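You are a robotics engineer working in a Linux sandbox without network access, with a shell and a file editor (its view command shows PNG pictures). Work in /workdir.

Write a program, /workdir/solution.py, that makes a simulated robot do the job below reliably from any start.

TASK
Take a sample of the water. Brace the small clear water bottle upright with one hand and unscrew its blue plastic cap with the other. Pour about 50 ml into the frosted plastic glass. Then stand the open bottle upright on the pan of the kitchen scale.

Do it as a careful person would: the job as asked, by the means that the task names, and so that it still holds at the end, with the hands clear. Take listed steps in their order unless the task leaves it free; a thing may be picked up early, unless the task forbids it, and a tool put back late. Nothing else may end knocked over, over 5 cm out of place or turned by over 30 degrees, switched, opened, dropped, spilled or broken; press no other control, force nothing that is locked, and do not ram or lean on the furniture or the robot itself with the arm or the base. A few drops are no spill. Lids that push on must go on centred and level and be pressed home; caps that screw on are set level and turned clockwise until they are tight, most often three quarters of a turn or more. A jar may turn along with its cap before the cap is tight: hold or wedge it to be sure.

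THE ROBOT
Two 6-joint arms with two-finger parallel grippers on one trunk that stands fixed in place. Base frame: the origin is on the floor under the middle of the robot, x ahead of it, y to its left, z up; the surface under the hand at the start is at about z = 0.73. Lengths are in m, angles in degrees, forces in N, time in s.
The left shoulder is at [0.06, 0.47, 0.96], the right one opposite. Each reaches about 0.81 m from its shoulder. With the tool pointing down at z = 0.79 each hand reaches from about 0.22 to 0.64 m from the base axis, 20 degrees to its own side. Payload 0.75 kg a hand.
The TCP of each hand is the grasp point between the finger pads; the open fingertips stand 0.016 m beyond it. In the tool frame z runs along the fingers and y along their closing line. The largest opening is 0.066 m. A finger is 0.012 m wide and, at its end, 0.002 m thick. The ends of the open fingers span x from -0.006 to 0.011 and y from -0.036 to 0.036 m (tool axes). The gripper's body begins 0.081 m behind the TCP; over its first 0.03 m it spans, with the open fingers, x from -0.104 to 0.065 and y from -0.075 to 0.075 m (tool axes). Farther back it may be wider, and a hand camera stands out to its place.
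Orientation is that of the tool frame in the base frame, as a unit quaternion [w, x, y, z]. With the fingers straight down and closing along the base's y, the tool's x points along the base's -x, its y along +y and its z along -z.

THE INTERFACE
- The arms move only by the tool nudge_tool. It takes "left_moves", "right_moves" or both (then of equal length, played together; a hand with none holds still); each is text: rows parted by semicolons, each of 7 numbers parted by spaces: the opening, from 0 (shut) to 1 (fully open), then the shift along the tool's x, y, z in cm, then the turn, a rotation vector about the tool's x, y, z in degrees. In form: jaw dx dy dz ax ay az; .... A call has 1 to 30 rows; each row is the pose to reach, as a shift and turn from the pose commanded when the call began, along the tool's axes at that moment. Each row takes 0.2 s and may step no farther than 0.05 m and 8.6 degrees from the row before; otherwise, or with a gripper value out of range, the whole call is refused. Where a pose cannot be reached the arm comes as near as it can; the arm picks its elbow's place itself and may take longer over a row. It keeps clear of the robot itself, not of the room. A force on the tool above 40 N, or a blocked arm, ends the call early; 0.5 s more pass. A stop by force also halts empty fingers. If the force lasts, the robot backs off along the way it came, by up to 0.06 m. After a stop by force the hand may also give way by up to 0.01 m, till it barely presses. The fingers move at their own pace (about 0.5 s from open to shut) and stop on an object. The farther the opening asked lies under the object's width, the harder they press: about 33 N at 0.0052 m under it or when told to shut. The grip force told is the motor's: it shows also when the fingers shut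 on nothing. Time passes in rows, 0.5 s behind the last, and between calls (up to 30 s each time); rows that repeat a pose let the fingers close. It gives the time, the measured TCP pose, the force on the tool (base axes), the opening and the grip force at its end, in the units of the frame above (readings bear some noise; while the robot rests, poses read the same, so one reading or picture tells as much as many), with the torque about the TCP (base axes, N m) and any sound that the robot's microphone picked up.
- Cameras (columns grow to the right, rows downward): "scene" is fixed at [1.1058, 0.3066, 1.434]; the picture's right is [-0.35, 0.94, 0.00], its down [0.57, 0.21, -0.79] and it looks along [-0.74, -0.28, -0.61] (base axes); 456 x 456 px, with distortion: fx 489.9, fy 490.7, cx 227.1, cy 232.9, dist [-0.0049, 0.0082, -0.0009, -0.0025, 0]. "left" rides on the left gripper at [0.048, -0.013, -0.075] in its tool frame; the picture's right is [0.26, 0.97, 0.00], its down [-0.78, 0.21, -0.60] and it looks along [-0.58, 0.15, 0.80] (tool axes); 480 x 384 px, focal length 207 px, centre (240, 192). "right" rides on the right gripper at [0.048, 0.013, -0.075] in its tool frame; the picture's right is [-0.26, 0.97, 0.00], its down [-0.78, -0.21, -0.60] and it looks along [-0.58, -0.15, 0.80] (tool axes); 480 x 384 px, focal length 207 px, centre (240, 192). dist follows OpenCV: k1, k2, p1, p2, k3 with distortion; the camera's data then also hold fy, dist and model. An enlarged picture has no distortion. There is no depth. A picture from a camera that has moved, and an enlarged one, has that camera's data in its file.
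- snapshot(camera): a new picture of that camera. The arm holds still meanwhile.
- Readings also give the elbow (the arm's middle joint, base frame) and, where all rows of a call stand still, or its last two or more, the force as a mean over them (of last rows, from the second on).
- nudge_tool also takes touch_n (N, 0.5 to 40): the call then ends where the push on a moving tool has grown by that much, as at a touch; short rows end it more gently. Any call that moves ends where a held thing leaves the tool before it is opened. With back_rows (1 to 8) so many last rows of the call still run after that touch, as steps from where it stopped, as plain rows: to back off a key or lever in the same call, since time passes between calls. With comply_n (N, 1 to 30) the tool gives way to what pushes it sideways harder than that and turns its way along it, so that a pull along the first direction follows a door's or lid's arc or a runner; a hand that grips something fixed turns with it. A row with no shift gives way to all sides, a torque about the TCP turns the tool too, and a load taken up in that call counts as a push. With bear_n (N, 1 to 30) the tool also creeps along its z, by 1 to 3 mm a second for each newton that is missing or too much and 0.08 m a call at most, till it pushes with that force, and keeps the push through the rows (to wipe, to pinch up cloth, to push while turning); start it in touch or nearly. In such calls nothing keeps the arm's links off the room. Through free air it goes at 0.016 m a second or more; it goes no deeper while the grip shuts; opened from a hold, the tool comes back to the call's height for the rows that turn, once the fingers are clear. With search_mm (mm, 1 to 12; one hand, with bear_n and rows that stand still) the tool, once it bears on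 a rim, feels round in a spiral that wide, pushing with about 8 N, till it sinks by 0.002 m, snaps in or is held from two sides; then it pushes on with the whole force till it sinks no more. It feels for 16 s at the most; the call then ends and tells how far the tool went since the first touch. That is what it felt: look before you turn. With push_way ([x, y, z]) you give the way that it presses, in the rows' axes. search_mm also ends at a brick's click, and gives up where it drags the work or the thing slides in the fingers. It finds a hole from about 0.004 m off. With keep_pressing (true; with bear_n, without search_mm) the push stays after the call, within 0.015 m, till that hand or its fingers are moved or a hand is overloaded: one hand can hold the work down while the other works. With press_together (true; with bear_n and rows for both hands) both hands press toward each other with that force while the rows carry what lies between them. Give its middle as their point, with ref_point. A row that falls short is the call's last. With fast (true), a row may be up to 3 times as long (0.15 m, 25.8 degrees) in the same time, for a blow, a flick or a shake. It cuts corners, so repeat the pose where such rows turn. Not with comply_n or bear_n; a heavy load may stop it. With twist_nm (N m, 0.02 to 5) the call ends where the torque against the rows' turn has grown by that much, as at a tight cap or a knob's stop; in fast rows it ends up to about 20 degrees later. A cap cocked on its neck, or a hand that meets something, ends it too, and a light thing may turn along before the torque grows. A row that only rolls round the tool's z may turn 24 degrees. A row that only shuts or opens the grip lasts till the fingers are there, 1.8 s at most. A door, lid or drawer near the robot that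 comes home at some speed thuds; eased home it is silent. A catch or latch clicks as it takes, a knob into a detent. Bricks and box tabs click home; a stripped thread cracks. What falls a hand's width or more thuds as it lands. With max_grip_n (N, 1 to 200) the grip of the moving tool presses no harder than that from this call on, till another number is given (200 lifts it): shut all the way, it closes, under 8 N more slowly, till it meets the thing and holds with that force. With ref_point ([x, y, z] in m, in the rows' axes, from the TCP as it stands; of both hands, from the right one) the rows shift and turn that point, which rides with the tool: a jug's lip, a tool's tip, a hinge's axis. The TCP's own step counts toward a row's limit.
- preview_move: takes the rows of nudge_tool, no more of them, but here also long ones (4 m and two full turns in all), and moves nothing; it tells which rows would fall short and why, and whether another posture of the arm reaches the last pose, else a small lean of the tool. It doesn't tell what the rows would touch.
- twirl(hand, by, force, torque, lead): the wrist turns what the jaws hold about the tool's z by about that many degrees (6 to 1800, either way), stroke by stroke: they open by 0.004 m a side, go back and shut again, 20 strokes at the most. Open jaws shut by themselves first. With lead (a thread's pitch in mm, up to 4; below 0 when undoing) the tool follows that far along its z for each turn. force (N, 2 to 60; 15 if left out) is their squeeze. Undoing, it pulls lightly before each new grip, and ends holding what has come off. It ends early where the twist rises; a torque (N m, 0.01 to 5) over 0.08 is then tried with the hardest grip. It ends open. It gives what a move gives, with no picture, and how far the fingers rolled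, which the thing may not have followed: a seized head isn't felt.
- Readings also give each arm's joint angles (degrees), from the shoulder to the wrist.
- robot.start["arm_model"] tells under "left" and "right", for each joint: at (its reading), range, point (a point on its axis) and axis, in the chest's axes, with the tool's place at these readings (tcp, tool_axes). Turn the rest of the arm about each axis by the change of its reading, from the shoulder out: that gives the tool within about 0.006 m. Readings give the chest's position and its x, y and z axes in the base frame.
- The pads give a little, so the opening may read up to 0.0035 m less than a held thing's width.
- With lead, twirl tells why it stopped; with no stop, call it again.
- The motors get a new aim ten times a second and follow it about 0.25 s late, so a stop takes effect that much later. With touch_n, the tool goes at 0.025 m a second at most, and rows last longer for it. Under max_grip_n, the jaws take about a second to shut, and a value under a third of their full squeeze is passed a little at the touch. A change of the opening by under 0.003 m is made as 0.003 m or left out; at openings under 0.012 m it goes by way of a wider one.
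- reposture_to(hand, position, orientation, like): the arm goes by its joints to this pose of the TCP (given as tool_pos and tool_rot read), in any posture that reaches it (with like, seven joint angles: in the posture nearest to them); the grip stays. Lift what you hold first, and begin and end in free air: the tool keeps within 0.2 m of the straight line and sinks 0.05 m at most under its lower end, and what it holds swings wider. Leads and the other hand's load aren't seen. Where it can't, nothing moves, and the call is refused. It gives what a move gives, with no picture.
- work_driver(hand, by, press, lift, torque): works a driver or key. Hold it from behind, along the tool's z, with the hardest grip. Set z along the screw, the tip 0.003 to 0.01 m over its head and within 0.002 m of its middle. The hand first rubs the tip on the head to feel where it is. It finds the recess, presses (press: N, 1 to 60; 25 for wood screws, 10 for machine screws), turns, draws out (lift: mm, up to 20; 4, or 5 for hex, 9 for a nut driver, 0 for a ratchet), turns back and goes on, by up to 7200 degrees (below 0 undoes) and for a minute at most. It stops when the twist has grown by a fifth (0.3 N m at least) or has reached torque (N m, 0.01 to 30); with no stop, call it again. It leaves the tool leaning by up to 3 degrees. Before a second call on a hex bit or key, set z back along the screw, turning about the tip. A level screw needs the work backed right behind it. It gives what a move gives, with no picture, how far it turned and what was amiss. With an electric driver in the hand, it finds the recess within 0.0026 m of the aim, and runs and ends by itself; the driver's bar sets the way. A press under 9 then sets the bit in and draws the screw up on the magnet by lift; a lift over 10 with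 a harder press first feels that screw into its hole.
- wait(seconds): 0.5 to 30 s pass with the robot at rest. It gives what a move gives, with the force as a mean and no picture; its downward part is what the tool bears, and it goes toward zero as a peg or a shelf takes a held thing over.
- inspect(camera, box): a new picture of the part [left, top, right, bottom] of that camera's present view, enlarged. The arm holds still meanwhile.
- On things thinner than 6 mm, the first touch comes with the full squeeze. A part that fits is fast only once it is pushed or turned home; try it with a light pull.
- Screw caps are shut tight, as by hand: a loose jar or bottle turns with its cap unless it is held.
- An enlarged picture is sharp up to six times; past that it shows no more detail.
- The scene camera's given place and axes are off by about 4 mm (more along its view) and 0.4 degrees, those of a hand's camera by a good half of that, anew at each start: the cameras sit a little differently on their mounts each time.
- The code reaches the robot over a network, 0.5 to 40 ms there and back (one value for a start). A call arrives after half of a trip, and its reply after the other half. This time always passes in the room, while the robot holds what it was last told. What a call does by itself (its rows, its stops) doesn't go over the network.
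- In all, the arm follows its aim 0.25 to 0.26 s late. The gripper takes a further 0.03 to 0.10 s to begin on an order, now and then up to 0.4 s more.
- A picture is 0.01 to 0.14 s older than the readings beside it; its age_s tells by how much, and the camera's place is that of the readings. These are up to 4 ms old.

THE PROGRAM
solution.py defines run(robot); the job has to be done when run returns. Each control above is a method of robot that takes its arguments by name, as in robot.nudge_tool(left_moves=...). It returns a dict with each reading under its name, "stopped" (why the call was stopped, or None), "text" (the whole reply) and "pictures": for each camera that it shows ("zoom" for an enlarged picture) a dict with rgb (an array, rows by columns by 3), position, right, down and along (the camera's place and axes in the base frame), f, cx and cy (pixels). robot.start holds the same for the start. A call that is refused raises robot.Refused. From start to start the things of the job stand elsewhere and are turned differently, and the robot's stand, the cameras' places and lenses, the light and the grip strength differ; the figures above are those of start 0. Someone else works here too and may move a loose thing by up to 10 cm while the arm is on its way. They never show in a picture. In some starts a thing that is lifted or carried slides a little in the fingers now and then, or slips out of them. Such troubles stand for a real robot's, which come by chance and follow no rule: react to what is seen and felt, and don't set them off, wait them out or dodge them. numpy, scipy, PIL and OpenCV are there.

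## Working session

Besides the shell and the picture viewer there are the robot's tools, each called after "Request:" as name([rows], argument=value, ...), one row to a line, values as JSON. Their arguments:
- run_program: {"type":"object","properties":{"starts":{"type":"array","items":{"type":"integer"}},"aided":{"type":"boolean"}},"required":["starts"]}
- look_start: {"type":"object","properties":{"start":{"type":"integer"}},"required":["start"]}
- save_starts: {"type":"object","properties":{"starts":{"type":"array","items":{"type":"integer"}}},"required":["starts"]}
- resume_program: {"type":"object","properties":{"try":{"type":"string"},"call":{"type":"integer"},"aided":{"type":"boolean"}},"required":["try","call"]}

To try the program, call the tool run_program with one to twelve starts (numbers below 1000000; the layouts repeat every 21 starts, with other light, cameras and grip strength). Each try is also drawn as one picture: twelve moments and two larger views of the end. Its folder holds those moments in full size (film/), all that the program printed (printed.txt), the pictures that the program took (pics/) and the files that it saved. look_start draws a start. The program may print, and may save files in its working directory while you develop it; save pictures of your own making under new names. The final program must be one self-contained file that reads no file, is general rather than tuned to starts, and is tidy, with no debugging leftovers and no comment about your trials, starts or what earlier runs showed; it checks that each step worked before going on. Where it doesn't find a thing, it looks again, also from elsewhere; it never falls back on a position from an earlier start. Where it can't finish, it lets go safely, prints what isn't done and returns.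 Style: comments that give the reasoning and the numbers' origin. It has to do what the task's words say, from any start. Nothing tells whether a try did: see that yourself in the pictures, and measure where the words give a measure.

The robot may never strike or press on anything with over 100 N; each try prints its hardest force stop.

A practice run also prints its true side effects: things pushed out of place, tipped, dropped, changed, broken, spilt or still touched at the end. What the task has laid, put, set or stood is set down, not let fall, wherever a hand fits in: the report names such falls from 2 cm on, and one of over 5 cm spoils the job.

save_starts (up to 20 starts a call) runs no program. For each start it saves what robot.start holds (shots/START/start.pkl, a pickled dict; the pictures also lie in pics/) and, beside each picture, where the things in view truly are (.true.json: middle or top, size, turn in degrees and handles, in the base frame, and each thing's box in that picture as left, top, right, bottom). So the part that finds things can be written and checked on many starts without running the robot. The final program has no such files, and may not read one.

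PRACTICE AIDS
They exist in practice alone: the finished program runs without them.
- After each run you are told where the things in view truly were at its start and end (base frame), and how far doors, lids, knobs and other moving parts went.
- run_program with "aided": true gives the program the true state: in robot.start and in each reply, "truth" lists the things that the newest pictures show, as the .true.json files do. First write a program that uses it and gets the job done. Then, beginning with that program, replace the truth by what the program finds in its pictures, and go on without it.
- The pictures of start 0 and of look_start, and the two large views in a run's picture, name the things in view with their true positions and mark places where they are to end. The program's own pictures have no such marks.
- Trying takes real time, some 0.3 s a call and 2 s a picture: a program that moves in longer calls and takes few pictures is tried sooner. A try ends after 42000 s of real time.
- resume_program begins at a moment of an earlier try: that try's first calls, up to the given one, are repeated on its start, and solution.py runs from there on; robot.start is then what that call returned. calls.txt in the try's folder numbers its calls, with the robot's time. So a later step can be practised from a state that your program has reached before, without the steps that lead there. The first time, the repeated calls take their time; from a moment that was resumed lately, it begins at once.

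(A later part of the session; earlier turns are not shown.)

View /workdir/runs/055_start314/pics/197_right.png

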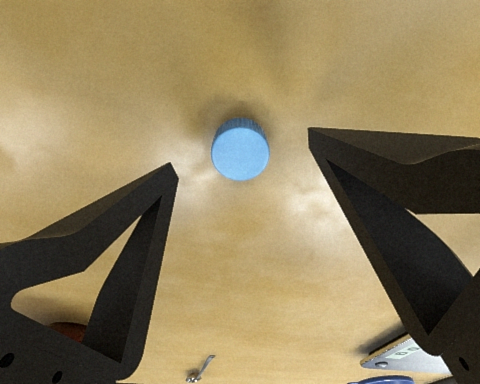

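```bash
cd /workdir && cat dev/build.sh dev/resume.py dev/wrap.py dev/dump.py 2>/dev/null | head -170; cat dev/util.py; cat runs/055_start315/pics/275_zoom.json
```

```text
#!/bin/bash
cd /workdir; cat src/[a-y]_*.py > dev/main.py; cat dev/main.py "$@" > solution.py

import base64,zlib
STATE="eAHsvGlcDur3/1sRKpEiZKhkKkUaRa07RDSSVIrmUfOkNJdGleZC8zxoTpPqatJEkgYJJZHIUDSJ6Pi27u/vf17nnNd5cF7nwXlwPHBvtr3tbXVd11qfz/uzvFbGyEbQLH9zj94fssJAzyL6P3+xyt7GzkjPMDqE3crR0ub6QR0Dazujg5aOFg5menZ2etejQ9bq2BkZWFvZO9g5GjhER0WH0C//yuiQ1VaG+EuiouVp/KJP0upHB0SrRO+Xp5UX94s2XR1Cb+hw3cboP/8InfGR6KBA/LsrQmglo5WUlOSW/n1b/k6exiFaP+hEFS0NTdzSyt5Xx+IoEokqaaffeFNm9SpX2N4OoTz/7Dr9qSuPwrFvc2T9phTqj+9SnII6mlTtHP/n03VjoexbFwfKfz9/eVytdYjSoJw5t7jFfkD///SJv48t9ff7X5//X/nv+O//x//xE/9c3Kh/Pv/r8+6d/3yrpvz387/////98X8//9/++eh/FQyht7Ezs7aLNl1lyvCfLwhTpv/9lwMbFhi/BP//7/+f/gmkPvYd5wwbpYx4WLac4mqsb5UXDzqu+5XyrvLSXpOFN5RLPOR0e1Y35dXCf77yP1GG/qwLP6c9RmG+dfe0EkcDRW2dQGni5DjlZaLqfTGvQUpOn1u7zuXq//n39DI93Ln+2yDlTNDe538CHvzPz2OB7R30HIz+7wvcpMGwsconiSKSYtz7PVuZkvybw68/MrD+XDFn5jm5+/VrMp57do7crN/db1YuBr6UNecfHDvvpEGRV7dzqt+vTrkkuf4do4l+fZbbhqWdpWso7Gwpf4cEBeo/6/AWRfBI1asPK5/k/W1Tr/9O1X4uWIny6bCgiFiZUf3bxdv8cNuIUqo66OtjoVbvZOFWXBcfUG+56rUt3SMzyqOQ92HHaV3r12tqVtlsSqUwmHcOWh9IoSxIMC8VDaZTpDkL7wpO2NTfYFf92bVVvz5okvXhJzcDCse21jNfyg0piQ02Yj6+R+sfKT9J7om7SDm28ltx+LBp/fPvbwKrk2TqB44/Cdlipls/vPb93cNWPBQWhdi2DY3GlM7Prm9+rtlSr8nyNt6i07BeZIt0sVaHLIXjiGPFSu1zFH8/PlbjKkeK3Nfugp8SBpRDMmGvbMxGKTtDB1523Guo3xcSc/j4la+UtR8qM4r93lA4Rt5Vvrj2lGKwoa1LzekTBZRtfk3uGaN4bQ6VDNlTTxEJXdVm/6/ALeLGkqKDg5Sgz2MZ2yar6z/vu7hr7vJXyqjEbj6r6kFKwyxLD+VVdX3DpbVXK02/UpYLzGhgfU3PzkzPyuD/ssry4v7Rpv8OcqA2DY0Cz++QLwdXUiLf7ai14n1NnrPojD1ZaIO9itF62e9vw8zmVLFG0Wk4654goiA3B3952zzyZUaIWMrH70KTnVAHq4NFliYhaHr8+4zSMIiGCzvfcIwkoYVLcWz1wcTN0CNPQCQDSodGbq+X9iEhQe4f1GReAkMsd5yAXRMMsoh5xSkmQztLW8Ujw36S+iqRhBhnk1+keZ0ZRwNY76DTf5iRCoJJAbWrne+R08ePvszZkgdmQu3p5MV92FPGVL7xwD1gP7SuUj38NQlj8zvxsbqNTH782J+wwpk85TQ03jJ0HRib5yba3bTJ8aWoh3fKrpHFz+np8p8SSepn9ayG6SSiQyydrzZYkaRh4RyR2LfkSeJWjw8CPWSPg7PDlGMzifmdZUUJqYFubuOTAkYdQKmnmS/Z95x8nxg6I6IyQPz/aNrn7hwgsdYjOqpz4cTD70+n39pO8mBam3MgrJfo/iR8OT8zYLVGmInwjV5ysq6Jcc+NAXKAK3f35WZVUi7QvjN9eIAU7FZ9SPexj2gaBuXTF4RAqnLalrOv+4nD8zu3nZV7SbLqLxb+NVLw7T3Wy3ckruZty0rKR94yBrj8lwhuVTgetKqHzJilGqazJZDUxOltPKwfCK9ArkFr4gfS11n4+AzXCBmL6L6Reb6NfH1lafHINBUWJIqjWA3qYK7k5FQOawTcqLxZ91bWiei5uNWwHrgG271vddyKLiU+u1rcEw0ekXr68HeHfdzhmOuLrWnfeskXl9jx/CBbW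LFB+d3n9CJQm439U9HrQzZ0+FIy0+6Ti1PHz+rER0KABg2PlFsC2Xb/GwvlQCzhev3L/4BBG+z01VLhKE+Fa8+z/KvtrxJ725+HtYxOE3+B/Me5O7kgLWGo6Jm9MsSpbpVbUrwI8kweOtsvGMEP9kdnNnLKwOHn3tx7O+3J96zF9gjREnKmvUls15NkcoCOsj/iVyDRdhCfoc8qIeLbBE0FG3tIz7deEfv1vfD9bnuslWs9EX5Ys9fW5A6hlxv60x7zCk5pnsuqbq0mqu5xB1xCU0mH+NpvB6xfwFRneJmkaBtpz/FO0tgrQ9ZEbbPotumFw3b32cW7S4nndK3Wt5I08ijYV36Ffy+El6bJsvKVEIlP75+rlgWR/VvwfL3Zj/Uq3KqyZkyWjbJOyy6BfnQC3HbQmksV0tZPrRyaT6dMQIR2Wf4XniekR+jHy8u648SjZM+qljvd8NBUk+v4aD3RVH9ww9S6GlYSn81ChgHkeZq7hu1NL7LGpI7t+ZYkksdoaPUrPoswTTw4O9zzDI5ErrwvOR1LZiXmrx9d8wKulR46behfDF26ErmXXYOgMaacrfpXJAn3e/pYRLgGtk/tvFD9+i6RbDkUGPfVhahJiTIMn4iHYnar4tth3cQ92qYjN9AOaNarcn5zD4Qqm9N7k/dcgUlifeOQpi5J3bL0c2i1HskfvuC55XEssbUSO7OZ24/M7lnP82utFRkdvxeu63QNFhaeFx28RiDPJXdEZycBWsGljyOX64kh/6hu/bFmWPhYWcOm+AIOhz1J/X7pJelmElK4qdoKE794pXYlFBKpT7diZU6/Ixn7HL+9XIwBwS7m3bdMM8lptvztp9eNkpqjghNf1kdAdvvDDXNy58h785j75xdek+SC06bpLyqgPN580uyaHoR1ij5Yc+ElUb/lxneeUgszd9PUWGdjSLQE3odhW/B8yVHrdVnTyyLT7S2M0WtbGQePkFvsXH7dzgR+jcbKW9whcO4M6+uz6n2Ev61vbbRAATD5zLi+rIshG0nXJo38WBBPu+6cEWhJbIs6rrJfdAHdNTpZirWB5Br9I9dT7hUg0p2b8+lTBQz9+Egbox4InC8Mjno+riTbCpkChRmr4M7MoZ3erB3E20W4NfFCOFm4uftkn0APTPvbn79XXUn0ea4dqfa9DaqJryc/1OVDZ1xR0tZPlcThXN/Vj2PeJG7p9T0RqXDY5iliqF+vQqpr2ELcJc6T1v2T6/xyZCB7xEdQYO1Z8nth/n4Fny6kOL0JYedSJfkuM+IPjqWD7nR5bFdTMrzqzI9WqM+FgYM1TeurKkmT/+3NIjOlYM3zysv5WDmUdl2NHZ+qIJN7wn60G5SRkt19ZfZmJkTOxtFA+kwD2REaUSNnV0+8ldU8D5snkG9uTQ1yXxtI6Lz4jd6VjcTALY5s/3GR1LldYCxsSCXDFlXyJxZvk/qkT1XmGwMJZc2TD+3dZUTJdl+iak8Rmf4+VF+rdQGit+D7VRGE92EQ9Xz5UOulYXmh85QiEyWW940Pt/wUvJR8+PyQ6CC5QBczdDD9PZDLN1NerGuFrR+VlxSDmiHue1On4pp6crLwDPMHnViSP8JZlR2UAuHdb87zTgfDK42e98yNfeC9ZbOnRX4NbNm0xZBG+Q5sspLiN6t5CY+s19NHOWaTJP6dNrvP+BB5p4urbqy/DzuGeJSljmSTd751i4pCt2CPa+HUr44GqA2rKVeJrgCNOvp2Z6ZH5BPnJ+3rSlXEcX/Kc16BUGJrrUeTMHAN+FXWNKR0sEAXj9NgobAp+WMRJiWX6UpUlVt9fb0SyUua70fuNamQ/GixiV/uabAuV87sR3Yh2Xmtnk3wWxfpff7n7OGxHvgTvlQ4K5sKq9Ip6gdbB2HjpkmxteHPiePqa17Fpk1Qz0e3IujYbXg0/6SqtmSEzLmaSsxcboEr35fUAzia/92DMRqmc6/IhNaNHL+MF7Ar3ZPzt7k2HEh8efHQl16SF/3AjIOtFh7lB8YfiEkj91sVw1pMBsi6ZAvRrlulIPktVrpKMArKPbDf+BiP75fuCrwPY6nnS5xar4mN+V9/fKGnlDyRirJJfkGMqjkoI81p5OF8EQeDzDPoVVqXqzX+GITNzNIezVwDsYAJ9tZJL/Ij/N1X5vv3Ycu+mK2LX0JI4BkOzw8n3oCtuIPo0Fg7aO8aDsmS/gzCxTKJURvHQJz5VdlmmWqidGKnWYroMzj23Lc+LiIJduSflBd2biDmukrjaeK6MMzPKOVPmw79hZemNpcEka8z1ucOK/QQLR/ZlLbHrcRqKE9740lvEit3dqAjzRVevbjE3WJiThpcxM3ozBxItmF5727WHLLbgWVe6lkK+ZG0rfTxKzfyOvnCjeya22BifezmkW8ZZPX9T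ov4tXfJji3x0pwdxSC7pldxuvg+7Gx7L2lROQqFwhznNITekgEzby+/9c1wStKmbVVTEvmtc+5dTvsnwiU+JtjzPQfmNDk0fZ5mgZSdZ0dp1wey+DakZ5zSCqWze122PTgFdGUPi4KvvCP8ji1jUT3+5HqRlcd0ty352T0KK9PfEtsQZyn3hiQQNastEzN1Ih182B8mU/uNfA18v46+x/sQAM/XC2q9TrUkFtuNzIHAOfcrl47nkl3jNpsLAmpJo1rlyS//+oZg5TMtK6RTwFf2ryrHQT44IfPijcBGNoieHu5VkvcF86y4X5Z0geTrsMqY5908wmV/w08l1x6aN/BXB69+THxYPg3ObbOGzLySif6wJHIjQmv3Z98gCDq3X8/iVAWZMFZ5EjiVAqYB7MGb1L3Is3yvsgtMivBg9nM6DVcDWPysLX1qXw7BjBv9WUPcSOumphuJZy+TyEm/HSMUXbiokPll0E4TjHtzcmfHomBwncTS6tf+0M0ZHSC17irE7ihyenoqktwUdkkvWbQkNIwkhOtdKbF+wGHQ610C3cKvr5kIlBJz+5+Hc2c7SS4F3jRmdIK8bg1z+E1HcvJ8v/OPLY7gE9Vc2Ebph4gxdRnxZyWQoKSyjfWpDegdtvrT69MLFBEjr8l/fTLjVYXTcRslQHtc484cx1OwOllqP1l+D6oMVyofPJdASpmbyVOtTuDNkbyZdjcNLrkJtj3y2UlqkrCf3/AE+8Mcar+xnfp+nabeh7wVeL4GlLFe6mXnbEj2PHzYHi88vfsO5MQ8eCFskAl6T4P5XXanwYqT9h/7ksMhhntTueW5a2SBcZfbROINMqY06+PMnk66DscmTsnWEsZCrinr/sNkezyX6enxfKDrCeMo3h4PzH67W+avuYHbjEFc5G938kzuXkZWQgFM23PQJmtHkLJBw3N+tpHgdWO0quNjLJgXFTQwP0kjqhcdpCjv0oi42I5dJ/qdQf9BXdgV+tPgKNX6henJOTKn9TVkhkmdODTVb4sZ8Cabuwccp7P1yCBTdMoZDXWyJvHnqu+Hg6E/x2/+V7Et6b7OypN6PQ1eVfB/fDqVS0w9ODmMRoqBY8B5zFO3ANjnU5zzekuJr/umJxH8UeTzKv6n8aOxJKbVPX79jxpy1Gxf6auuTKKbfYqhfiGZ0McKbPoRWEuYv/iZHlssJ+c59/LRrzlN8v/K76g2LCePErsomks5pDHmnfLLM+FA0z5WMXm2hBxk2HvEliaJ1J6yYzIWdyEPj+H89ToE+3mDQuwPZVqw39h/Ed+vT1/xPjwwiucreDfWa+/nPAXG5Gl46bjqg7FELfx1Mt0RUy9EGg+Yn/eXVCPvOB7KrJRzBCOa3R4t+Q7EkOv8SbHAIuj8/FexzSEFvr1b6rQUsYMn9DnCZhPviczujSJCQYkQwCCpwC9TQuo/RyUfaggjdHfeiE5lOoDO4yT6zqxw8jhq4oPd9Ttknikl9SJnENkWO6ypPdkPClmKP58czQVn+4x3kTbqsLRL/9b4HQPytszF5PaDcxAuVC8Q1GkBWd6TwfaeERC3Ibk1b/Aa6DdlrFZnMYKaoSss74WKIGZz8YkN6x6SU60tydxbM0gIoW86tiADh/iffD7qVUoOe2o51cq9JWbc6684VI3CyfveBwY6npHQfek5vX2OcPkm1zl5zQnYETHIUx30lMTNRYx/e+wBxyJLJc3rx2Hfw+i8hYUesqGudTufjTS5dqV9TWjJOzgZd/evQUAziRCy4eRPvkGEC1xvH139Dj5diyvhlmoh5OFcyI7GI6RwBudl136cvzKNsZ/v8sX+8AW137h5Dt+vJup9OHMXz1egA9bLQnO6Iu7nZzjWs05qTY0uNHDsrK3pkSPSx1f9MfngDcnrlmgi3UzI29W+v39NV8LRdtara+Vi4J3QuiH7AG9w+5WXI/b1OaSbbe3fzlsOyRwVdu+MmojJQORFRfE4oEy/6lZyeUIiHX18dm14DNzmDD63w31JvJqnBD9tHpzOlM/fnPLvPaPtet0l/AIujdCyCR70J45idTM+ZRbk6LP5xBd6bjCvM/19wy41OGH9Sjazrgjes9Y1SkvGg17oOU3uIwEgK/7ro2N3NSl+7ReyX/wFXFFi8sltzSKrrLgPJ0U3wqgdm/SoUSi5/uGqHSU0ikys8pFU9iokL0+7k4rydxBSvNfdNOMWEXnyaaBBs5CclwrdY9czBmc3F+RskrgNG89lt1y9k06+DuZo/WQfg69l31fSihvAZUFLa+MDFWTlSaPgLxajUL7/4dLY2WC4svbzG1ml+4SM2rVVuYwC/H4C30sDyMFQ1De2H8N5Wfwizl95tdjPL01if+hpg/3GdyV8v7Ko96HBfTxf2U+wXkY2JnGfFhvAZ2xXl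IDujNSL/FK9CmdpGJwwf55od44UyTIYujs6gex3jdOuF5yAk2Uywf3nCYhaN71nl9pNoGvNVpWZdgGudHZXBTM/IlTAqr+2yB76WEL4aQTsyT413U6NUntg+3H7Uv71ANjlyauoHHUTGnhjXqmJ2BI5HlY1mXlzqNELFDAX44L7G6o0uW/sB+OLQbQ8c4fgCssdj2ERAXLxZ6RGXZEenCw46OV7T4xw3bHjtywRhd8/EwNYh+2gsjFQdSu9E7H8HqZpPXWDWH+8bZT1LQKifi8Wn4+8Dem/z9HnPj9NdgsoqrsLuRLW8VrRRKtg+HU2029bhhEJL65/TfntT+aLowa43cNgZm/QBWVfb+BeyjjhO+xH6P1emvQIRkDxTu5jO8J2wrGSFfYdzIGE9TEZPl3gBcZcA+m/D9yARElzu40enmTB5MBzUa1AOMyYObzCnQPsqHpUMVXfoKfOy8XU+auU2s9fCMT+cMwE+w1u6vvVKIj3IRcPni9xar14N1f7bqDzgRs7aGVemZ8ma8RCB1MWHMg4f/xX5StO5IJng2G7VSopFfNx53T1BzmR3uzUKkdynM6sVUjOgiy9UZjzMDaDtvsufOm7TxL6vxbayWlXyaJ+mZ/Ytx2wdW0+/5tMC6Ioeog+I9+W9N3wmnsAJnDg7BMn73cywFgadDZP4yixOmJHSWlbRdgson11Cp/XBX5mpZNW5gQ387UJggu7iOLne3U1J9aSFytqjv9K+FznNMPQKhh3iTjpztTuOMkLnpH+XtvPT0ldK1OrcA459k8/OjjlueRFwlk+JQXmGZMKa+2nj/wcYX3usbU+k3qkrN9jZZTcFfhs3s37UNQLHDPbspX59YmJH/fHfdpnwOd+SAaPrxdYeQYtxrKcBzGH96LDh2el9nS1HpFduA7BK+Tu7u3aBbojMhvs7xqSyxZuU5HEAc48NpuiNVMnJ8TD+FbHiEG4EeqH68tRj8rMQH1DuxjnZVHq/NVB7edHWQeX+8OKXdhvCB7E96tYGu9D3Rw8X0zUes02HzS2k/cDBhON/TWHBcA28LbDQd57cCUreTagxRVe8mhJTtlnwh85HadjXjfhTIA4JXifARl+Xd4zUe8ETxXbD+qKSUDtTD576/hWeDKfZ6fmrUs0hwN3T48rQ/qhH1UBMkcIZ016uL+FC5lU+Op7cIUrOd2z8hLduhGpnBDz0dLbO6HwrWOlgNIOIq27cnSogosE0e2v3TWsSkx6N81UjB0lYaVSL7Iu8ZOfhMjWe6mDkXl4kqimHnE6k3ZLbEkFEjo7NCgrzxP+F2Oj74MNYUxM8HltRTAo+zCE1hcGktLI2SEVv1Mk56/JrrVPjxH1Q7Fa7PmR5GrP27LqJC0y+qTW0uChLLEZlMlzfRZOLtKdGtlRoEKydYWP/0r/UPdnav8ga2gwUbHM3R6jb0vWWdiWujEfh79Z6XJ3fwaS9iuffLVemJEfLw61FsT8khobRr3XhKoffjZGPQqo+obYM5yXa6jzlzi1nw9gwv7QYAX2G8qM+H5lfsb7kIV6vjiMsF4CJ0WOb+qKgA83oww3zHuQmDjD4MDNgeSFyoy98SEXwu7qd9mGyYR8N33gvb/SDvx4Bxd+qamRDh6OtnHWi8RexvGtIfsZYODlkzb4awUV+h90bq9RA6N2Tv2Nz4xgs6/ldeF0BxjV5LTN/20Khd5uDKV5x2Efi/GeymZWYEwNbGFl/yJ1qu1Cv9ldVhJEG9p77PwhsGILuTf85xRpZOr/0NfKAW9ezKf9Ud5Anuo+/u4/uYdcEFhj/4zWGIx+ZilcENInrybnt90rdwNOnmNO6ta+5DOwnPPRcgKL76c89idqwF/vUlb+ZCNivM4heOKFF7wMUNz83vAqcWQ9feVY534YP2N+6YjCdej8e/G8xs9rZFP8ePqe9z/rLvHtredztISNYl8b6c3OkbPXYsaU6i3By6vWaZrNBYKO7m/VW6UPJv0TNNuTlIjVTdTnbTxR7/3IgvqhI1WPaqXqG6nUeXksBecvC2o/X3wI+8Mcar8hdhLfLzPqfehDPV+N1Ho9tpR/1sc6BFKhWuJmNwshcWX3j7BNOdBfIdZo9q4J5P3DXFWupZB3vKHzQrMlYKHuaXT0sAP8mby2PjnQgwy26PkU0cWS34oBwW5+bmBN2f853OQGedza8t0xs5TsVrVNDnUuJZusP9YkVcqT7703fQ/lqYKCxtqU8y8ukK0+bnsaJC+S0QMTTHXcoaTYdqw+jseOyL+ZZd9Vb/BPr8xkXyUQDCDcCvolMcTBL2pq9qkvrNr5UIXVwYv0WvBLvVoMB1Z9imb+UDOMOw4zxck2kkcfN6gNW1oR/Qqd/GlGPZKSOfyUhe0RqbRkzdMOv0neXv9ReaDyOlnxRkPol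3Qb4dWqr5F8qkbmD5/Rcv/NRERme5m9dzeT1Ii5K08NMsnTr0WiKp+1wDbL8oZPbCO5n9v3qt41hXQFbF9T/FYRXsWgn3KLqs+bUvXeIqp+2MaOepQ2Vd/IHsJ5mV8I5y+eSezn+VuxP6z8gf2GLPX9Uqfeh/HU88VDrZed9VOJj5v64LPiXU/urf6wMc5oo0DyPThRs/Kq5C4/2HrTdnvauzvkWPDz0LXjQVCU2L4+v+UOWAdJnDTYGU1WP+k/EzIWD669yWq5colwuchYU+Cf/6NqOiZLNxdFctg9Vr7mOQff+paWxuk5iNuYkv6iITuU5Cs4t8eeIaWp65tfbVIDp8AMNQdZRyAzGXzaVfwkJolDf82TUIh4vND555QGSXGKWH+0Joyc67wSrfyvXq3NefWlLZng/0GVwmdSDD1CdCzf5EvI3475DtogP+glq3ckVZmR9W8frHGLrSbysm9WfXbOBO/m447bFnzJl+uaGzP/6bCl6fq3pBbCQZK2cE1cFythHRHfr76lhOSKutvJPzeByobCiehIFzhj3rvrRkEJMVOffqtZfQW+GC+UJ97QgnZm9L90DqKfciYZ9XkPqt5bNL95WT88wo16FEsV6hsHenBe1ramefKf+St3O/bzkXTYH4qLY79xi/p+8Z3H+/AZDZ4vjrNYL/faZLiqMgGhI4p3XAJ9QN7xNoeUuQX5zfJyg/0mJ3iiI60TpDEjtWX0Dk26yll4wMhasv2NKTFXE/3Tp3Wc9JrNONcz6ZFeqwSm3TuuEcGAmsOM6q6k/P6s5skxJnJU+8jWydvr4MBjFtEXajuJK+k9efUXCyFXzew3uKuSngMP5HXTdxO96AvazdYC5PihlTf1Zs4Dvd1IxFdubSJRUn3uaZIOaHd5eXZsMiD21mdWmOUqkNIV+kJ0tEGQxX+srzT8BvGKsg6NHTAhJR5rxY1kZWDMfvb0u6RQwtbVe2ko14wIzo/FHbS6QGYe+j5o4bhJmDf6HJ0U1iec0+tMP4xO1C0GBfioPfhX1x5GbUVNB+LnnSAb8PsoiUgfLFkYv0E09D35L/XZk1shNt+37hWGj0zoV95wR/8rRhL9lKaXqM//tUW9d+g+6oe3WFGPkrqN+obKKpyXN/3B+cttA/bzM0LYH06qYL+x5Qa+X57VeB+y3cHz9Vpaablen9Q22ejLr6YwfVbMkX70GCJVF2xog1+Tc28vTrhUdhOvu48+vqP9QASEe98YVU0C68btCwWDD0nLvO2k8+4S2LhHpfz44T5giVbO7H82Tgz8eM7xNKWR0VPV699dCSSf4nrGB3iCwftvoUd1bQC4cHm61l59CHW6sqmy8angE3s2cVNUJsjEL2r/2vEc/Ms6unfwvQC7J+k2TUmR8L69IlWZrgE+S8lu8mnpIk0GT8XFm6Zg5/dugZGqV8TKJf2QbugEvL67yOxOuUQWS4dcbP9+Jt9Ss68c4R2HmcroyA/ahTDAeutz5I/3ZL5bWGV/5SQEJ3xs+xtqA7nJEgP7dEbIk4uylqFuQ+B9d1ps00p7GO217/nhOEIuLXFmxU2+BA7aI45sJVkk8yv6y1n70a98UYL+1/0C9FPmtVCf11iFem943Mdl/fDbEOpR0jNsy/qGqCXOy9ONOH8Nr8R+3s0H+8NaY+w31t7A9+tVO96HeuJ4vnh/Y71ejl9Mvwm0lIGopgshBrPEcqmz0oHSDg6iVWyOO3thW+g5rt8/ukF68xztWa9ReP9gjDdA9xMJLp49O+dbQERaJWi7vraQg5bCtjdS6yDr8k5113wVsvJS+filgki42so+ffFZJCn3cKjgk2qDNPuQ1bVXSmHMfa/MkQt3gVP2nk38pUSQLVtTymhfAT+cvwxdb0kibJJVcRIuFyFMPwwOVrRC9XmVF5Ez5eTAreMRkgU2ELVzfpfuaBnsIk97i01yCf2282cOXQ2H9jg14bbgEghUkh/i3nWbsNWL/2TeGkFeSjvk2HTEkQ432eJ9wv98CLWNsgoWuXDIXjt6T0sTJJSrRj1jsCMFB4YfCQm4QqKOnuYEJ4HA9Q73r0z/07s7kQcgPOgvd9GiX3lrFv2vvX/QT/E4hvr8blfUe79Gon5oP3VsWY+a3Y36RnQmzsvDH3D+CujFfr6UDftD5t3Yb1jH4PtFszS4fB+KGuD58qbWK/3YCRj/xEg5tUGJLiS+g9TfT2Fr55snikoD14JXvyF1AtPbX3W8hvJUca4mul5S7OlmtvIygbpeNXdtowH4yVv6KulIFWzudQ/pXO0Ge0S8Il6nZxNubtB5XnUTqgU7VYv+8RaVcOV+sE4zcQxLZb5uVEYa2Z6ZSjfnkqpb23dKc3eS8RO5Ybam98iF7Rxis9OpsF3+6HUvn24iuENCNDWtBbI1T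4QqBmURzoVT7PTateTImbV7LXenEZYmk3jPVxVkSbrhYsn5BiJzidY0YmcyeXsv+W+jcy7hYPjZlsdYQ4RVV92/9/EkXGexnAttaSYMt49vIum9ZHCo980/N5jI0My1O610BZfUiblDKq2kaDHs4KvjuTDGgfxG2G/kAY6Go79c7op+ZaUL+l/GH9BP6XBDfT5+EvXeFqboZf2w8AXqUW/zUd+QrcR5ecYE5y+1/djP817F/tDyFvYbmvLHl9+v9cN4HzLSPFk+X1IsWK+uu86/PU6Mw+WAkYZLvo2Qt0k4ZEtFGUlg/fiZ3ruDbDO/2h25rZFM9Kwr8aV3I/Pf75pdY0mELXamEpNnI2H1ZJMDe2Eg5AcmiDZxRcHhngs1nSdTCE/LcUnKimooNd0Z5DpdBBPu3il97Bdh4/Vb1WJH4qD5l0eWnFYeOZusVRT9z+dIi2Vr+0pTAQlqcrLFCv/0erbf2gdXR4OydlGh49E44mR79s8rU38YelvLXawQSRLKOApPPMsgjoky38XFMkCCL7N7ZCwSbJycaMhUGrmW8m3J9UMyqH4JCu3s3w+ne1ynzicnkMA/J/P0tt0EdxKTIdfnQxqF5e1r82yI94WGytu7y6C23znwQZobCR1G3ka2E/mND4HIA3AFo7/s3IV+ZVMu+l8H1NBPWVBEfT7y2fCy3kv7HfXDrI2oR0nSWC7rG66cBcvz8i0JnL8uPcJ+3joF+8OfabeX+w26WHy/RKj3YSb1fNkFYb2ui9Pofq2jo7xv0zm0ab6bJJtSvjbdbYSAdZSIL0zPIE7TvE52KZd4iRL/ze4doJx7bnOAfBW53259mbkoBV4/a5V3+PeuczMFb5dQjyMZT8IO3550IkfyJIY+nW0mwtWJXPl+JuRXuVkAb0E2HHt960TDrVQw5Zw4pPC7CWQVgk0TPB6T++qmbWLzj2HBJ6Q/xi6FDG6h3TpJX0bYmcL1N516RuRn8o5eWkqHvyw2jnwbSokR3YIii2sfYQ8v/c6hl04US7aWGbyvJRKC9+Nq7zwnByvqJM32G5Mm6Zcpt7juAYfq44Mxog1kaP2T3LdXCuD5ZdcflbHqUFq/ZHtZuI2cOXvpm9O2ZIiQRj5q1XvkbVi+Ir+xPwB5AOkW9JcTptGv3G2I/peVFfopGeOoz3c6o95rq476ofFZ1KMyZlDfENiH8/KfJpy/lAOxn69Zgf3hErXf4AjB92uAeh+WbMbztZJaL+7Mv0Ici0vg1nGXLvZSC1k5+iema2cVhOqnbtyc1ApqMvCh7Wk/0Y2PdB+5EAQSFbNrxZUcYZP3s6Vtt7KI7Il+HvlwN1J29KPPiFgoycq1EFl1MwaELSTvsVdMkEOB7tYRng+JuGOmVptUAzTNdLxcuJRNxHbETtIblcJ2ietvWByqSL+LovYtmVLCy/xSMMghnWzViBFQiu+Ep7ERj28buBD+t5suRPU4Q0eh1QmDLZ3wfHdx+8u6BAi5KxJqo+cFWRn9jn+OdMNjS/8Rs7l/eteit+Ir3Ryi1HXuwZrWhyB7qq4vRtaT3G6kPBZ4lk1EX0sqhW1ugDjuk+um+xJIvCjybKxKyEfldCFv82wf8hvHnJAHkNyF/vLqSPQrXan+V3QQ+ilGeajPF0+i3tvAhPrh1FPUo9SNUd8oOInzsiF1/grkxH6+ejP2h6ep/UY/P75f+9nwPgwyx/O1jlov9XM5ppf4Z6BpSmTlmbwW8nkpVJDttC+Z3qLRvvNUHcyvNbu7JiWSSIdVSw8fDiFbZTINdx73J032dCvbBwPhUu0Pf8XGSuL2VsA1hD4P6FeLRsYV3CQXLmSuoT+RBnFmbXebQx4QCbZJp/2JTYQ7g5FB5EQD9KtNmNILN8Mg290Zq4JoENLnlY96WkKGFiIXJI/lkr5aBg9pxgwyxasi/PJXFdnGtUZBvy6YXBFQ2fmG8zbo0NyTVXr4gLQtRIXp1WWRYWafeqbdQPytu2d05TPJNW+RTU4R98gPbuMz9211QGyXR1qjewYx/xtVNhdVSpqz3kdu1U2FtyXIHxrXIM9mr4R8lEEy8jYu0chvzFgiD8AY7LnsL5cEoF+5hw39LzF99FMeeqE+f1SMqvfOfl/WDz+2oh71QRj1DZ4+nJdDtXH+6p7Ffv4OtT+UTsN+Y9tVfL/61+N9WPQGz1fUd6zXdVUWR32VGdiw3bhoSimaWEjY9TFw+JLsVkdRZ5Us8F/cosPY7Eb+IUBf3yZfg7rMrZ4ffmpAzn76xuI7xXBx24aMH7dSQKQxoIev3Rc4k2dX9T1PAQXhqB+GmzNJgcBvmYcljcQs4ABHqH0d6DNz8KU9eAyrLtOfXrBNIYnpvkaPY4qIbq72whX+m6DrRknwTCwgA7QFe6Yny8iGde8r3qZmg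YTQm3iPlzdgje2q859Dq0msbtWrLqNkwl3xmt9ZUo5kP7JicN7wj4dQE27UD80FoR1FxcJylsTUcfzKzX15RKG6JGSdQwBsfiBx3vuQN9AJIi+qNoz84dktyLMlJiAfZf8AeZuN88hv1M0gD9BfiP5yWjT6lWGX0P86Q/VTlH1Qn9/ZgHrvAlU//NmGetQoVd9ob8Z5OXk/zl9bK7Cfd/LD/jD5HfYb1a74fiUY4X1ov+bW8vm6vxHrpemr1qij+Akmo48/YGpJIcE9L3pEAq+Tjaze3oZd9jDVz2r96rgi6a2ptVm0vU4OPhUc6LW8QyzTIotXKMeRl9rF1zsa1YjVcTnW2EdvIP5E3k7esAxoWQcqqd4ZMM336m5opj8RURqYn3/YTdKOZWvcMwgD8AvpOFv0Hi6ff+V5Ie0fJ2i7cZXLk2DIzbZlonnyHgTz868X1dfCRanDdiuDg0jSm+flpls+QJJ+0xHu0GZo845cx/JIHSKe/smp0n0P3k1M4uefZMOfqZRc0yV7GFltsofLYAw+2DdfvjZbBL8VHF5Rpk6SJFbkezkDkRc9UoH8Ybsa8mwP9iAfNeeLvM2PeeQ3bKk8AGs2+su8NOhXRh5A/ytRFf2UMWXU50Wpem8cVT8suop61I8S1DcYY3FeznqE85fDC+znL9LFL/eHPw9jv7F4Ct+vSep9eFkSzxdHPNbremtPwKfBL5A/361GF30dzrvzZQQ13oD1yazde7QDCPf9pmMe/3w1l9mftZLOtSReX7H< truncated 12080947 characters >LnR/y8vOTBhqrgP8C7qIwAlxdEVzRVaIw+kDNvvzRrQ2FgUMUtJilAAQsDr54cngQOvORlSSuPNXN/4BfcRgEwRlY8rhhcr/rKbwxUXvVa5Xd1ly54rfO8Vc1gCXosxHWcCixWZqu+NWeiC32AI1umTjr8qvPiW4uR45yXlT0GP1GKZCnRrFCmPn7D+TXjld0kTRhoIjph2zMOLq6AvZqEcjhC3pd2inovlEbn57da4wC61BRF9I8kBlszBtszR/ky7PnwUnMpme4tn/fip6pf6G9YHGhYHGzWlcGGq2Mt18eFqzcnu25Mdt2a6r4/1/fwipuh1aMloHX240fLzx4sfPho6YN7C8/uLT69eeXhtcmrM4OzI64RTzdaKEWpG9Zv1uGdiZXiUdhR5ZUCNAFQQaQAVNUBaKl8BL1UbJMbEVHVtweh5U4qwpKSoCfx/6eJv9AWrJWNS20A8nMpiKUbje4q/AVRTfGJhAJFqgzLJCrFJOnggUOnTifGH02IiztmSTgeF38Mv1VkVMyRIzGHjkTv3L0HBQClYiM7WM0BnpZVVf1pUKWcFo4s7oAli+cChFlkwI4riCsqAOMpCmO3oriCq2ZnAeIA/zcLDDdsXrcmcm9ITuLbpcn72OBQrarGaOrHmwkdF8NUE3tY5FeT5KxN7atJxhLgbkQyzWRcRaeKPACorC0ZAtWunJFuMVWO/MPdFyGro10orlkjHbxiMn9MH2ghDgBBVSIVjZTDtVL/tFSR9+f3oRE50V8FwEmfoTN/y0ypFJY3dn2jAAj09FHcUGi888PdH3/w6Fc+++SzT7792bc/fvbo/qMbi0tTA7P9tmlvq7u1yN1a0F2TZq9NYaG2qXuFdqKamm2q/A5DCWCzyKRMHETDzvNrz2ekvAgk5DDFL61wlTxpM/2EZlkAX7aECEUSCNLCeNElZNPCFqWOKU2yOJ7LMYXYqN923RkSLvlChivsZIQOoJTax+rDOyoeAhtJ8DbIKAUYaqiEuxXfvsBTpn3/upOhppPjZsm1P9YEhxTGwg/JFwhgNWzy21w1olLbFV+Gaq/g4Xx5ckAZqvyiUpVFLVQQEFsADJWZlbjB14zOrGfuEEcVtdbyqRQQ1XwTkEcwo6bxUjjcxnqUVHTjES5EANpTmSeyG5GuGE76o0QDukBUwFPTf4DRnO6hqWnANW9JXUmbRX0l0NrJMta0yY5U6livOLKltTKm77lItyquVN6dRAtlK2uPfFOYWiGlS2wMZG5FOYCm/6CfDFTSVPmQh3pqnfRl+0ehRX0Vn8S+lTOPJiBBFaLLbAtCW7jQy8E/D1zFbKBb/MtZuD81AigJHipbwdXLS0AuaQJfCd0s17xWLku6lM2TfqUi21OywFRLoquGXCoetOfP9ORP9Vya7M6doCijnbLBTF6JIP8TbWn8MvO6zC+wNBa+7foR8D1M5Xtrjga8cCsR4zcZyqdtNlDoV7FRfwj63aMRSNsoNBkcUmiauKIuQm8CC/gT+Fwd2UNdWZOsP3Cwc7Zs3mNd8FTCTq+ONC4PN18dbiVRdWOi+/pY583RttsT7bfGO25PYlu13ZnpvTvT93jJ93D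O/fBK/8PFwef3Zr/9zvKHD5eeQ1wfXv3w4eIHdxYeX5u5Pj20OO4hcsWgnxEVsCheGbiBVj945iuM9BFSsUrhU5XhnyP8BiMGgJQ60UsHYKKFhmC4KLgKDzUrWrRvhbM/h3oZA1YpbiBNVbx2PeDJ/VEIeKjIKpJAINtXWTe9kYdzz43r12txKo2sHORluwq2xFiOHzt97OjJYwmnjh0/EW85fiQ6+nBkdGRk3JHoWPao7ty5e+PmzXrGdZzezTCf/QDsD1RrC4x32waWHq5nv/UWbgNXUV9RBChxAWkRWWWxErHVVljdzkgLbCWZtTHwQsLbBRcOshCn+uIRKsfrL8U15Mc1FyW0Fp3oop5RjTes+SNkKlClpWrUlk/8X25/cLVd0Sp2V4115zG0Gu3O5VVypJsbMzAJjKnEEimA5VapeFZRUweb6QMksqTfEyypME+1qpIbreN3Buc/KoEOzvpVaUrhd4zfNyESk5q2swMcTjuSkShd9ed87YWfPn/yg1/9wXc/++F3Pv3hZ9/7737wgx/98Af/w6//+m9+f+XTX1v55NsfPP34/fsfPFx+/nARBf7WZPeMwzppywESVf3EyKn6RB+HLAgAsiHMjdO6QSo87WgRbimxUl9lWDUDLxfQChrr2CW6qFMzEI1RwdgSUBi4jmLArGdIaVbMWqJ/Gui38ofDk1M2i0Qgv6tO7rjuWWKiIdqJflPxp43SOK+atOWEQ58sCgyP6o4jBYyZfYIyhQpC2S3IGRyxAi2U8ziSJhSU+T4SB8d/DptsVDk5xsuEP2Wm5Beoq1ZAVDueQdtSJClI3VVBgX4QSWAj31vlT9Vzy9RDrxr8gfPHy2F/uD1VVY1tKWNdGdyTfShjXHRFKArY8tgxmK2MAcSvkieASoX9M6inxtJP6R/netIByghIfZXJigAvl9GulLHutCkWVzG30kpWlNVc9FVjAMifVF4VS4BcAQCm7KkSVFmfSjpAZ/yr/fT7CTmNE1VlKXhWGf3jE1Ae1iX/6hxMlaoWpv/otLaLC2yzwtHaV7DQh2c1f64nd6kPVwAXpAN5sRbchdgDUFC1rVWDMPoHiq54i1EGOP4v95cteMvA0mUfJLZs0VW65C6VZ8AJxpZdIUrQR9CgZM5ZNN0DweafkDvZeXGUiuzWdAIF+Aa1hgDOwNJzppnN6C300CaPduqbPGHLnuzI4CDA4gmgFdYBCeElj7+C0TYeSK0WAho/NRzC6VQW8OMY6Ugf68GHkzHckT7EjgOqDOw54/ZLI7bcGWfx4kD54kDFkq/66kD99dHmGxNtt6c67872Plzw3J9xPpxxPLrS986VvrtTPfemex/OOR5ccdybczxa9DyYdT6Y1ejq+e3p53fmPrhz5cnt2WcPMAagCWC7mrlpcHV6wD771Ze/ZP6baZ3Bd+X+6pe+ZJ/ZM/KNxoaWqtaqhvqZyq9VvnT+S96Zylf6Z9Jn9pz/8vlf4p31gye2hP24ofDr/+63LPYfPcv92bf+ZOWvN51J/a9b/taiZxr5anNVRWXrv/Foz+qUpzPWH1nC32uunPxPf2n52/dSaxY7RvyP/uWyho5/61PHfjmJx/+55R/2/8m7u/7oN1e+ensq5stJf/jiUxfXNtRX/Buf+rc/+V82BP/GTy3dR945ejHveytf+eSr6zZY/uOKvvDqDL4DiQlV/2GB/xZHvlLaOZOYUO//FvFeF+9Vvnjvq8UV1sKWmUTLZGXze2G/ulydyEOrR3jTVv3h/4vv4+4Mffm/Zbl2+bXfDPzB9y3LB289j/z7v/kFv4+tp2f+7muFP1r54+Kb//7QX/2l5d3fLWxPCfH9Yt/Hoj/+0Y7/6R/+zLKof+3Cb1gOdLwZHvpfftHv46/XHXJ8M+EPLbYN7yb+tPtXLQGvfHiv6wd//v/5+3jX+bWd//PbQf7v43f1fWwbeam4ua6wrqHMWjvD7+UX39evFLfOFMzsSUw4G62vfDExIfy3/sIb8nF6ov+Ho59h5tGP0/7CG5poeVf/D/k4MSH7w++P5+/5Ox71enzj7d952cqvaXF9hVVPpWf7zPoH5uGJCS+uWM2tl/zPmZiQ5jDXzK3+2/g8n18xtya8eC8xodx/1f8M/8rz+u+SmFDoMA/7V+7LV9nYUFVv/sH6er7491h+f0P3TxPf3ZC48mC69ZPq3v/dPMG//LB5ct78Qh/+7Nhg5Plff5Bo+d0/3Gp947d/JdHy4+KeoN9L2+Z/9I/ObPrrr41+K9Hy775e2PDj0P/Mhytf+snsljf8H/5J3mfbjvzhXyRafnXPz/hev8aHq54c/5Xf+KsXHz5f8N+X/s0xPnz225cPW+yJlh/UDp+YdX7Nah355eLOqpbPfxKff8lffHcTV/7af5v/if7s8X/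4s6PH8xItf1T0qOz7fx/1xf3Mh//loz+/5Rd59Mrnz2n5/LOsFIa/2bF//Nf+lUevpJYk/fhvHv5X/4ddX/3ky7fr305ccd3+asbuzd9PtPzVP7115s/uh/Bv/FpLbVWZ1fwrB/3/WUd+qbW00fwuW35i+ePfCN7wR3x3+B6F5X2WaPmo/42vrDr7bevIS60NDbWFxZ3+x+q34PPvR6Il4+Hr+7IOFCdaHP/8y8i6MF/4tb8DnV583xItL74e81WuvLjvF7cmrnzxVX7xKlBd/40vfcn8BZz6nZf1B5OY8BXzdxP/xbebv6mN/r+plV/T/3/2K9zy78v1X+Jnp35ifj2t1Y3+5zFP9a/8Kfh/QP+//YlVd/38S/ziD2jl539fNybe/IPVQf4f8Odw8sWH/9tfrv+HD39ifiynE1f+4FrQNxa/0pZo+W39b9dp/5P/qCIq2L5yJnHlj813/GX+gP5obKjp96v9H/4fv/5D/oTKElf+1NLznyYrW/jwT/bGXftfP/N/+Cf6q7j0l3zY/L5+NdHyQ/+fs9Va7fr5v/DzL/jnP8bPf0v8T/Mn+hvefiLR8qc7ORr856Qv7mc+/C8f/fktv8ijLX8acWu5Y7EmceVPDL4UJ654//yn7w3eePXFo1/c+sXnXqn8Z+C2sjT8uGnVB3OJlrlf3qLb+b39PzZ+2PIfn/EvHPb/Cz//y6oe9b+faPnJe39r++Aff41vy/YTe+92dyZaPt6/+887f/KP1urxn39XVv7q/xz6vW/97FKiJYmfQN9vTiVaFr/1s9xnP7L7v7Ic/9fB3/M/5k/+VnLcF1+D+fDKi/t+ces/+8raeCH7pZbi/ztO8jU/mdq3dzrxx1+OvbDyD1MRu7d5ZlcWz4fafmfBs1JSl51y4ltlln86eH76f/uD+pXf/eHaxr/5+yPmNfZfUrPPn20+7et7Lf/l+MrXLL//e7GrfCuH7n399fX/5FvZ1F7RlPINq6X0XtXB2y93WW5883d/+stpe8yz+Wba3vq/AL1tTqU="
def run(robot):
    S=pickle.loads(zlib.decompress(base64.b64decode(STATE))); now=robot.start
    class R:
        Refused=robot.Refused; start=S['start']
        def __getattr__(s,k): return getattr(robot,k)
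    job=Job(R()); b=job.bench; b.calibration.__dict__.update(S['cal']); b.calibration.solve()
    b.overviews=[]
    for d in S['over']: v=View.__new__(View); v.__dict__=d; b.overviews.append(v)
    for a,s in zip((job.left,job.right),S['sag']): a.read(now); a.aim=a.joints; a.sag=s
    job.left.opening=0.0; job.left_is_level=True
    job.hold=Hold.__new__(Hold); job.hold.__dict__=dict(S['hold'],bench=b); job.spot,job.azimuth=S['spot'],S['azimuth']
    persist(job.pour); persist(job.stand_on_scale); print('done')

# ======================= development only =======================
import pickle, traceback, sys
np.set_printoptions(suppress=True,precision=4,linewidth=220)
DEV={'truth':{}, 'views':[], 'job':None}
LOG=open('log.txt','w')
def log(*a): print(*a,file=LOG,flush=True)
def mm(v): return np.round(np.asarray(v)*1000,1)
_call=Bench.call
def call(self,control,**k):
    r=_call(self,control,**k); DEV['n']=DEV.get('n',0)+1; 
    if 'time_s' in r: DEV['last']=r
    for t in r.get('truth',[]) or []: DEV['truth'][t['name']]=dict(t,time=round(self.now,1))
    t=[l for l in r['text'].split('\n') if l and not l.startswith(('time_s','left_','right_','chest','left joints allow','right joints allow'))]
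    if t and control not in('snapshot','inspect'): log('   TEXT',DEV['n'],t)
    return r
Bench.call=call
def true_of(thing):
    g=DEV['truth']
    try:
        if thing=='glass': return np.array(g['frosted plastic glass']['centre'])+[0,0,.0325]
        if thing=='scale': return np.array(g['kitchen scale pan']['top'])
        return np.array(g['still water bottle']['centre'])+[0,0,.092]
    except KeyError: return np.full(3,np.nan)
_sight=Bench.sight
def sight(self,camera,thing,near=None,half=0.05):
    n=len(self.calibration.state); r=_sight(self,camera,thing,near,half); c=self.calibration
    log(f"#{DEV['n']} t={self.now:.1f} sight {camera} {thing} {r}",*( ['NEW' if len(c.state)>n else '','miss',np.round(np.linalg.norm(c.weigh(c.sightings[-1])[0]),1),'err',mm(self.where(thing)-true_of(thing))] if r else []))
    return r
Bench.sight=sight
def traced(cls,name,arm=False):
    f=getattr(cls,name)
    def g(self,*a,**k):
        b=self if isinstance(self,Bench) else self.bench
        if not arm: log(f"#{DEV.get('n')} t={b.now:.1f} >> {name}",*[getattr(x,'side',x) for x in a if not isinstance(x,(View,FreeTable))])
        try: r=f(self,*a,**k)
        except Unfinished as e: log('   RAISE',name,e); raise
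        except Exception: log(traceback.format_exc()); raise
        if arm:
            log(f"#{DEV.get('n')} t={b.now:.1f}   {self.side[0]}.{name} at {mm(self.pose()[0]).round()} off {mm(self.off_aim())} dq {np.degrees(self.joints-self.aim).round(1)} sag {np.degrees(self.sag).round(1)} gap {self.gap} F {DEV['last'][self.side+'_contact_force']} q {np.degrees(self.joints).round()}")
        else:
            t=DEV['truth'].get('still water bottle',{})
            log(f"#{DEV.get('n')} t={b.now:.1f} << {name}",r,'bottle',t.get('centre'),t.get('yaw'),t.get('tilt'),'@',t.get('time'))
        return r
    setattr(cls,name,g)
for n in('move','settle','sink','grip','release','glide','swing'): traced(Arm,n,True)
for n in('survey','locate'): traced(Bench,n)
for n in('work_spot','take_cap','move_bottle','grip_bottle','close_on_bottle','unscrew','lay_cap_down','lift','take_anew','put_back','set_down','plan_pour','pour','stand_on_scale','give_up'): traced(Job,n)
_fl=find_label
def find_label(view,guess,half):
    r=_fl(view,guess,half); log('LABEL',DEV['n'],half,*([None] if r is None else [mm(r-guess),round(fit_label(view,view.logs(),r)[1],2)])); DEV['views'].append(('label',view,guess,(guess if r is None else r,0))); return r
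_play=Arm.play
def play(self,path,free=True):
    b=self.joints; s=self.sag.copy()
    try: _play(self,path,free)
    finally: DEV.setdefault('plays',[]).append((self.side,b,np.array(path),s,self.way.copy(),self.joints,free,self.gap))
Arm.play=play
_look=Hold.look
def look(self):
    v=_look(self); DEV['views'].append(('hold',v,self.middle,self.first_axis,DEV['truth'].get('still water bottle'))); return v
Hold.look=look
_upd=Hold.update; _meas=Hold.measure
def measure(self,view,sunk):
    DEV['m']=r=_meas(self,view,sunk); DEV['sunk']=sunk; return r
Hold.measure=measure
def update(self):
    DEV['m']=None; DEV['sunk']=0; _upd(self); t=DEV['truth'].get('still water bottle'); m=DEV['m']
    p,R=self.bench.left.pose(); mid=p+R@(self.foot+.096*self.axis); a=R@self.axis
    log('HELD #',DEV['n'],'gap',self.bench.left.gap,'marks',len(self.marks),'band',mm(DEV['sunk']),'firm' if self.firm else 'SLIPPED','used',(self.change*[1000,1000,57.3]).round(),'change',*([None] if m is None else [mm(m[:2]),np.degrees(m[2:]).round(1)]),*(['true-believed in tool',mm((np.array(t['centre'])-mid)@R),'tilt',t['tilt'],'believed',np.degrees(np.arccos(min(1,a[2]))).round(1)] if t else []))
Hold.update=update
_mm=match_mouth
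def match_mouth(view,guess,axis):
    t0=time.process_time(); r=_mm(view,guess,axis); DEV['mouth']=(r[1],time.process_time()-t0); DEV['views'].append(('mouth',view,guess,axis,r)); return r
_sm=Hold.sight_mouth
def sm(self):
    r=_sm(self); a=self.bench.left; m=self.mouth(); (p,R),(p2,R2)=a.pose(),a.pose(a.aim)
    log('MOUTH #',DEV['n'],r,'score %.2f cpu %.2f'%DEV.pop('mouth',(-1,0)),'trim',mm(self.mouth_trim),'mouth in tool',mm(m),'lag',mm(p+R@m-p2-R2@m)); return r
Hold.sight_mouth=sm
_gl=Gauge.look
def gl(self):
    r=_gl(self); j=DEV['job']; p,R=j.left.pose(); DEV['views'].append(('gauge',DEV['zoom'],self.rim,p+R@j.hold.mouth(),R@j.hold.axis,r[1])); return r
Gauge.look=gl
_cu=Bench.close_up
def close_up(self,camera,point,half):
    v=_cu(self,camera,point,half); DEV['zoom']=v; return v
Bench.close_up=close_up
_rd=Gauge.read; _ar=Gauge.at_rest; _gm=Gauge.measure
def gm(self):
    DEV['run']=r=_gm(self); return r
Gauge.measure=gm
def rd(self):
    r=_rd(self); j=DEV['job']; DEV['tilt']=np.degrees(np.arccos((j.left.pose()[1]@j.hold.axis)[2]))
    log('GAUGE #%d t=%.2f tilt %.1f V %.1f run %d fit %.1f flow %.1f'%(DEV['n'],self.bench.now,DEV['tilt'],self.volume,DEV['run'],*r)); DEV['read']=r; return r
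Gauge.read=rd
def ar(self):
    r=_ar(self); log('REST',round(r,1),np.round(np.array(self.readings)[:,1],1),'after',np.round(DEV['read'],1),'lag %.2f'%((r-DEV['read'][0])/max(DEV['read'][1],.1)),'tilt %.1f'%DEV['tilt'])
    cv2.imwrite('rest.png',DEV['zoom'].rgb[...,::-1]); return r
Gauge.at_rest=ar
_ji=Job.__init__
def ji(self,robot): _ji(self,robot); DEV['job']=self
Job.__init__=ji
_run=run
def run(robot):
    for t in robot.start.get('truth',[]) or []: DEV['truth'][t['name']]=t
    try: _run(robot)
    finally:
        V=[(t,v.__dict__,*r) for t,v,*r in DEV['views']]
        for k in range(0,len(V),45): pickle.dump(V[k:k+45],open('views%02d.pkl'%(k//45),'wb'))
        pickle.dump(DEV.get('plays'),open('plays.pkl','wb'))
_ccu=Job.cap_came_up
def ccu(self):
    global fit_cap
    f=fit_cap
    def g(view,guess):
        r=f(view,guess); p,R=self.right.pose(); log('CAPFIT tool',mm((r[0]-p)@R),'over table',mm(r[0][2]-TABLE-CAP_HEIGHT/2),'score %.2f'%r[1],'hand',mm(p[2]-TABLE-CAP_HEIGHT/2-CAP_REACH)); return r
    fit_cap=g
    try: return _ccu(self)
    finally: fit_cap=f
Job.cap_came_up=ccu
_pp=Job.plan_pour
def pp(self):
    r=_pp(self); t=FreeTable(self.bench); load=self.load()
    pickle.dump(dict(grid=t.grid,tall=t.to_tall,any=t.to_any,plan=tuple(r[0]),pts=[p+load@R.T for p,R in [self.pouring(r[0],x) for x in range(0,101,5)]]),open('plan.pkl','wb')); return r
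Job.plan_pour=pp
_lcd=Job.lay_cap_down
def lcd(self):
    b=self.bench; pickle.dump(dict(views=[b.calibration.correct(v).__dict__ for v in b.overviews],where={t:b.where(t) for t in LEVEL}),open('overviews.pkl','wb')); return _lcd(self)
Job.lay_cap_down=lcd

import base64,zlib
def _carry(self,*a,**k):
    b=self.bench; r=b.robot; b.robot=None
    def plain(o): return {k:(plain(v) if type(v).__name__ in('View',) else v) for k,v in o.__dict__.items()}
    c=b.calibration
    S=dict(cal={k:v for k,v in c.__dict__.items() if k!='arms'},over=[v.__dict__ for v in b.overviews],hold={k:v for k,v in self.hold.__dict__.items() if k!='bench'},
           spot=self.spot,azimuth=self.azimuth,start={k:v for k,v in r.start.items() if k!='truth'},sag=(self.left.sag,self.right.sag))
    pickle.dump(S,open('state.pkl','wb')); b.robot=r
    raise SystemExit
Job.carry=_carry
_run2=run
def run(robot):
    try: _run2(robot)
    except SystemExit: pass
import json,pickle,numpy as np,cv2
from PIL import Image
def load(path):
    path=path.replace('.png','')
    c=json.load(open(path+'.json'))
    for k in('position','right','down','along','dist'):
        if k in c:c[k]=np.array(c[k],float)
    c['rgb']=np.array(Image.open(path+'.png').convert('RGB'));return c
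def start(s): return pickle.load(open(f'/workdir/shots/{s}/start.pkl','rb'))
def true(s,cam='scene'):
    g={}
    for c in('left','right','scene',cam):
        g.update({t['name']:t for t in json.load(open(f'/workdir/shots/{s}/pics/000_{c}.true.json'))['things']})
    return g
def save(a,p): Image.fromarray(np.clip(a,0,255).astype(np.uint8)).save(p)
def grid(ims,cols,p,scale=1):
    ims=[np.dstack([i]*3) if i.ndim==2 else i for i in ims]
    h=max(i.shape[0] for i in ims);w=max(i.shape[1] for i in ims)
    G=np.zeros((h*((len(ims)+cols-1)//cols),w*cols,3),np.uint8)
    for k,i in enumerate(ims): G[k//cols*h:k//cols*h+i.shape[0],k%cols*w:k%cols*w+i.shape[1]]=np.clip(i,0,255)
    if scale!=1: G=cv2.resize(G,None,fx=scale,fy=scale,interpolation=cv2.INTER_AREA if scale<1 else cv2.INTER_CUBIC)
    save(G,p)
{"position": [0.4569, 0.052, 1.0559], "right": [0.361, -0.8345, -0.4162], "down": [-0.91, -0.4128, 0.0384], "along": [-0.2039, 0.3648, -0.9085], "f": 1103.1, "cx": 448.0, "cy": 693.3, "age_s": 0.037}
```

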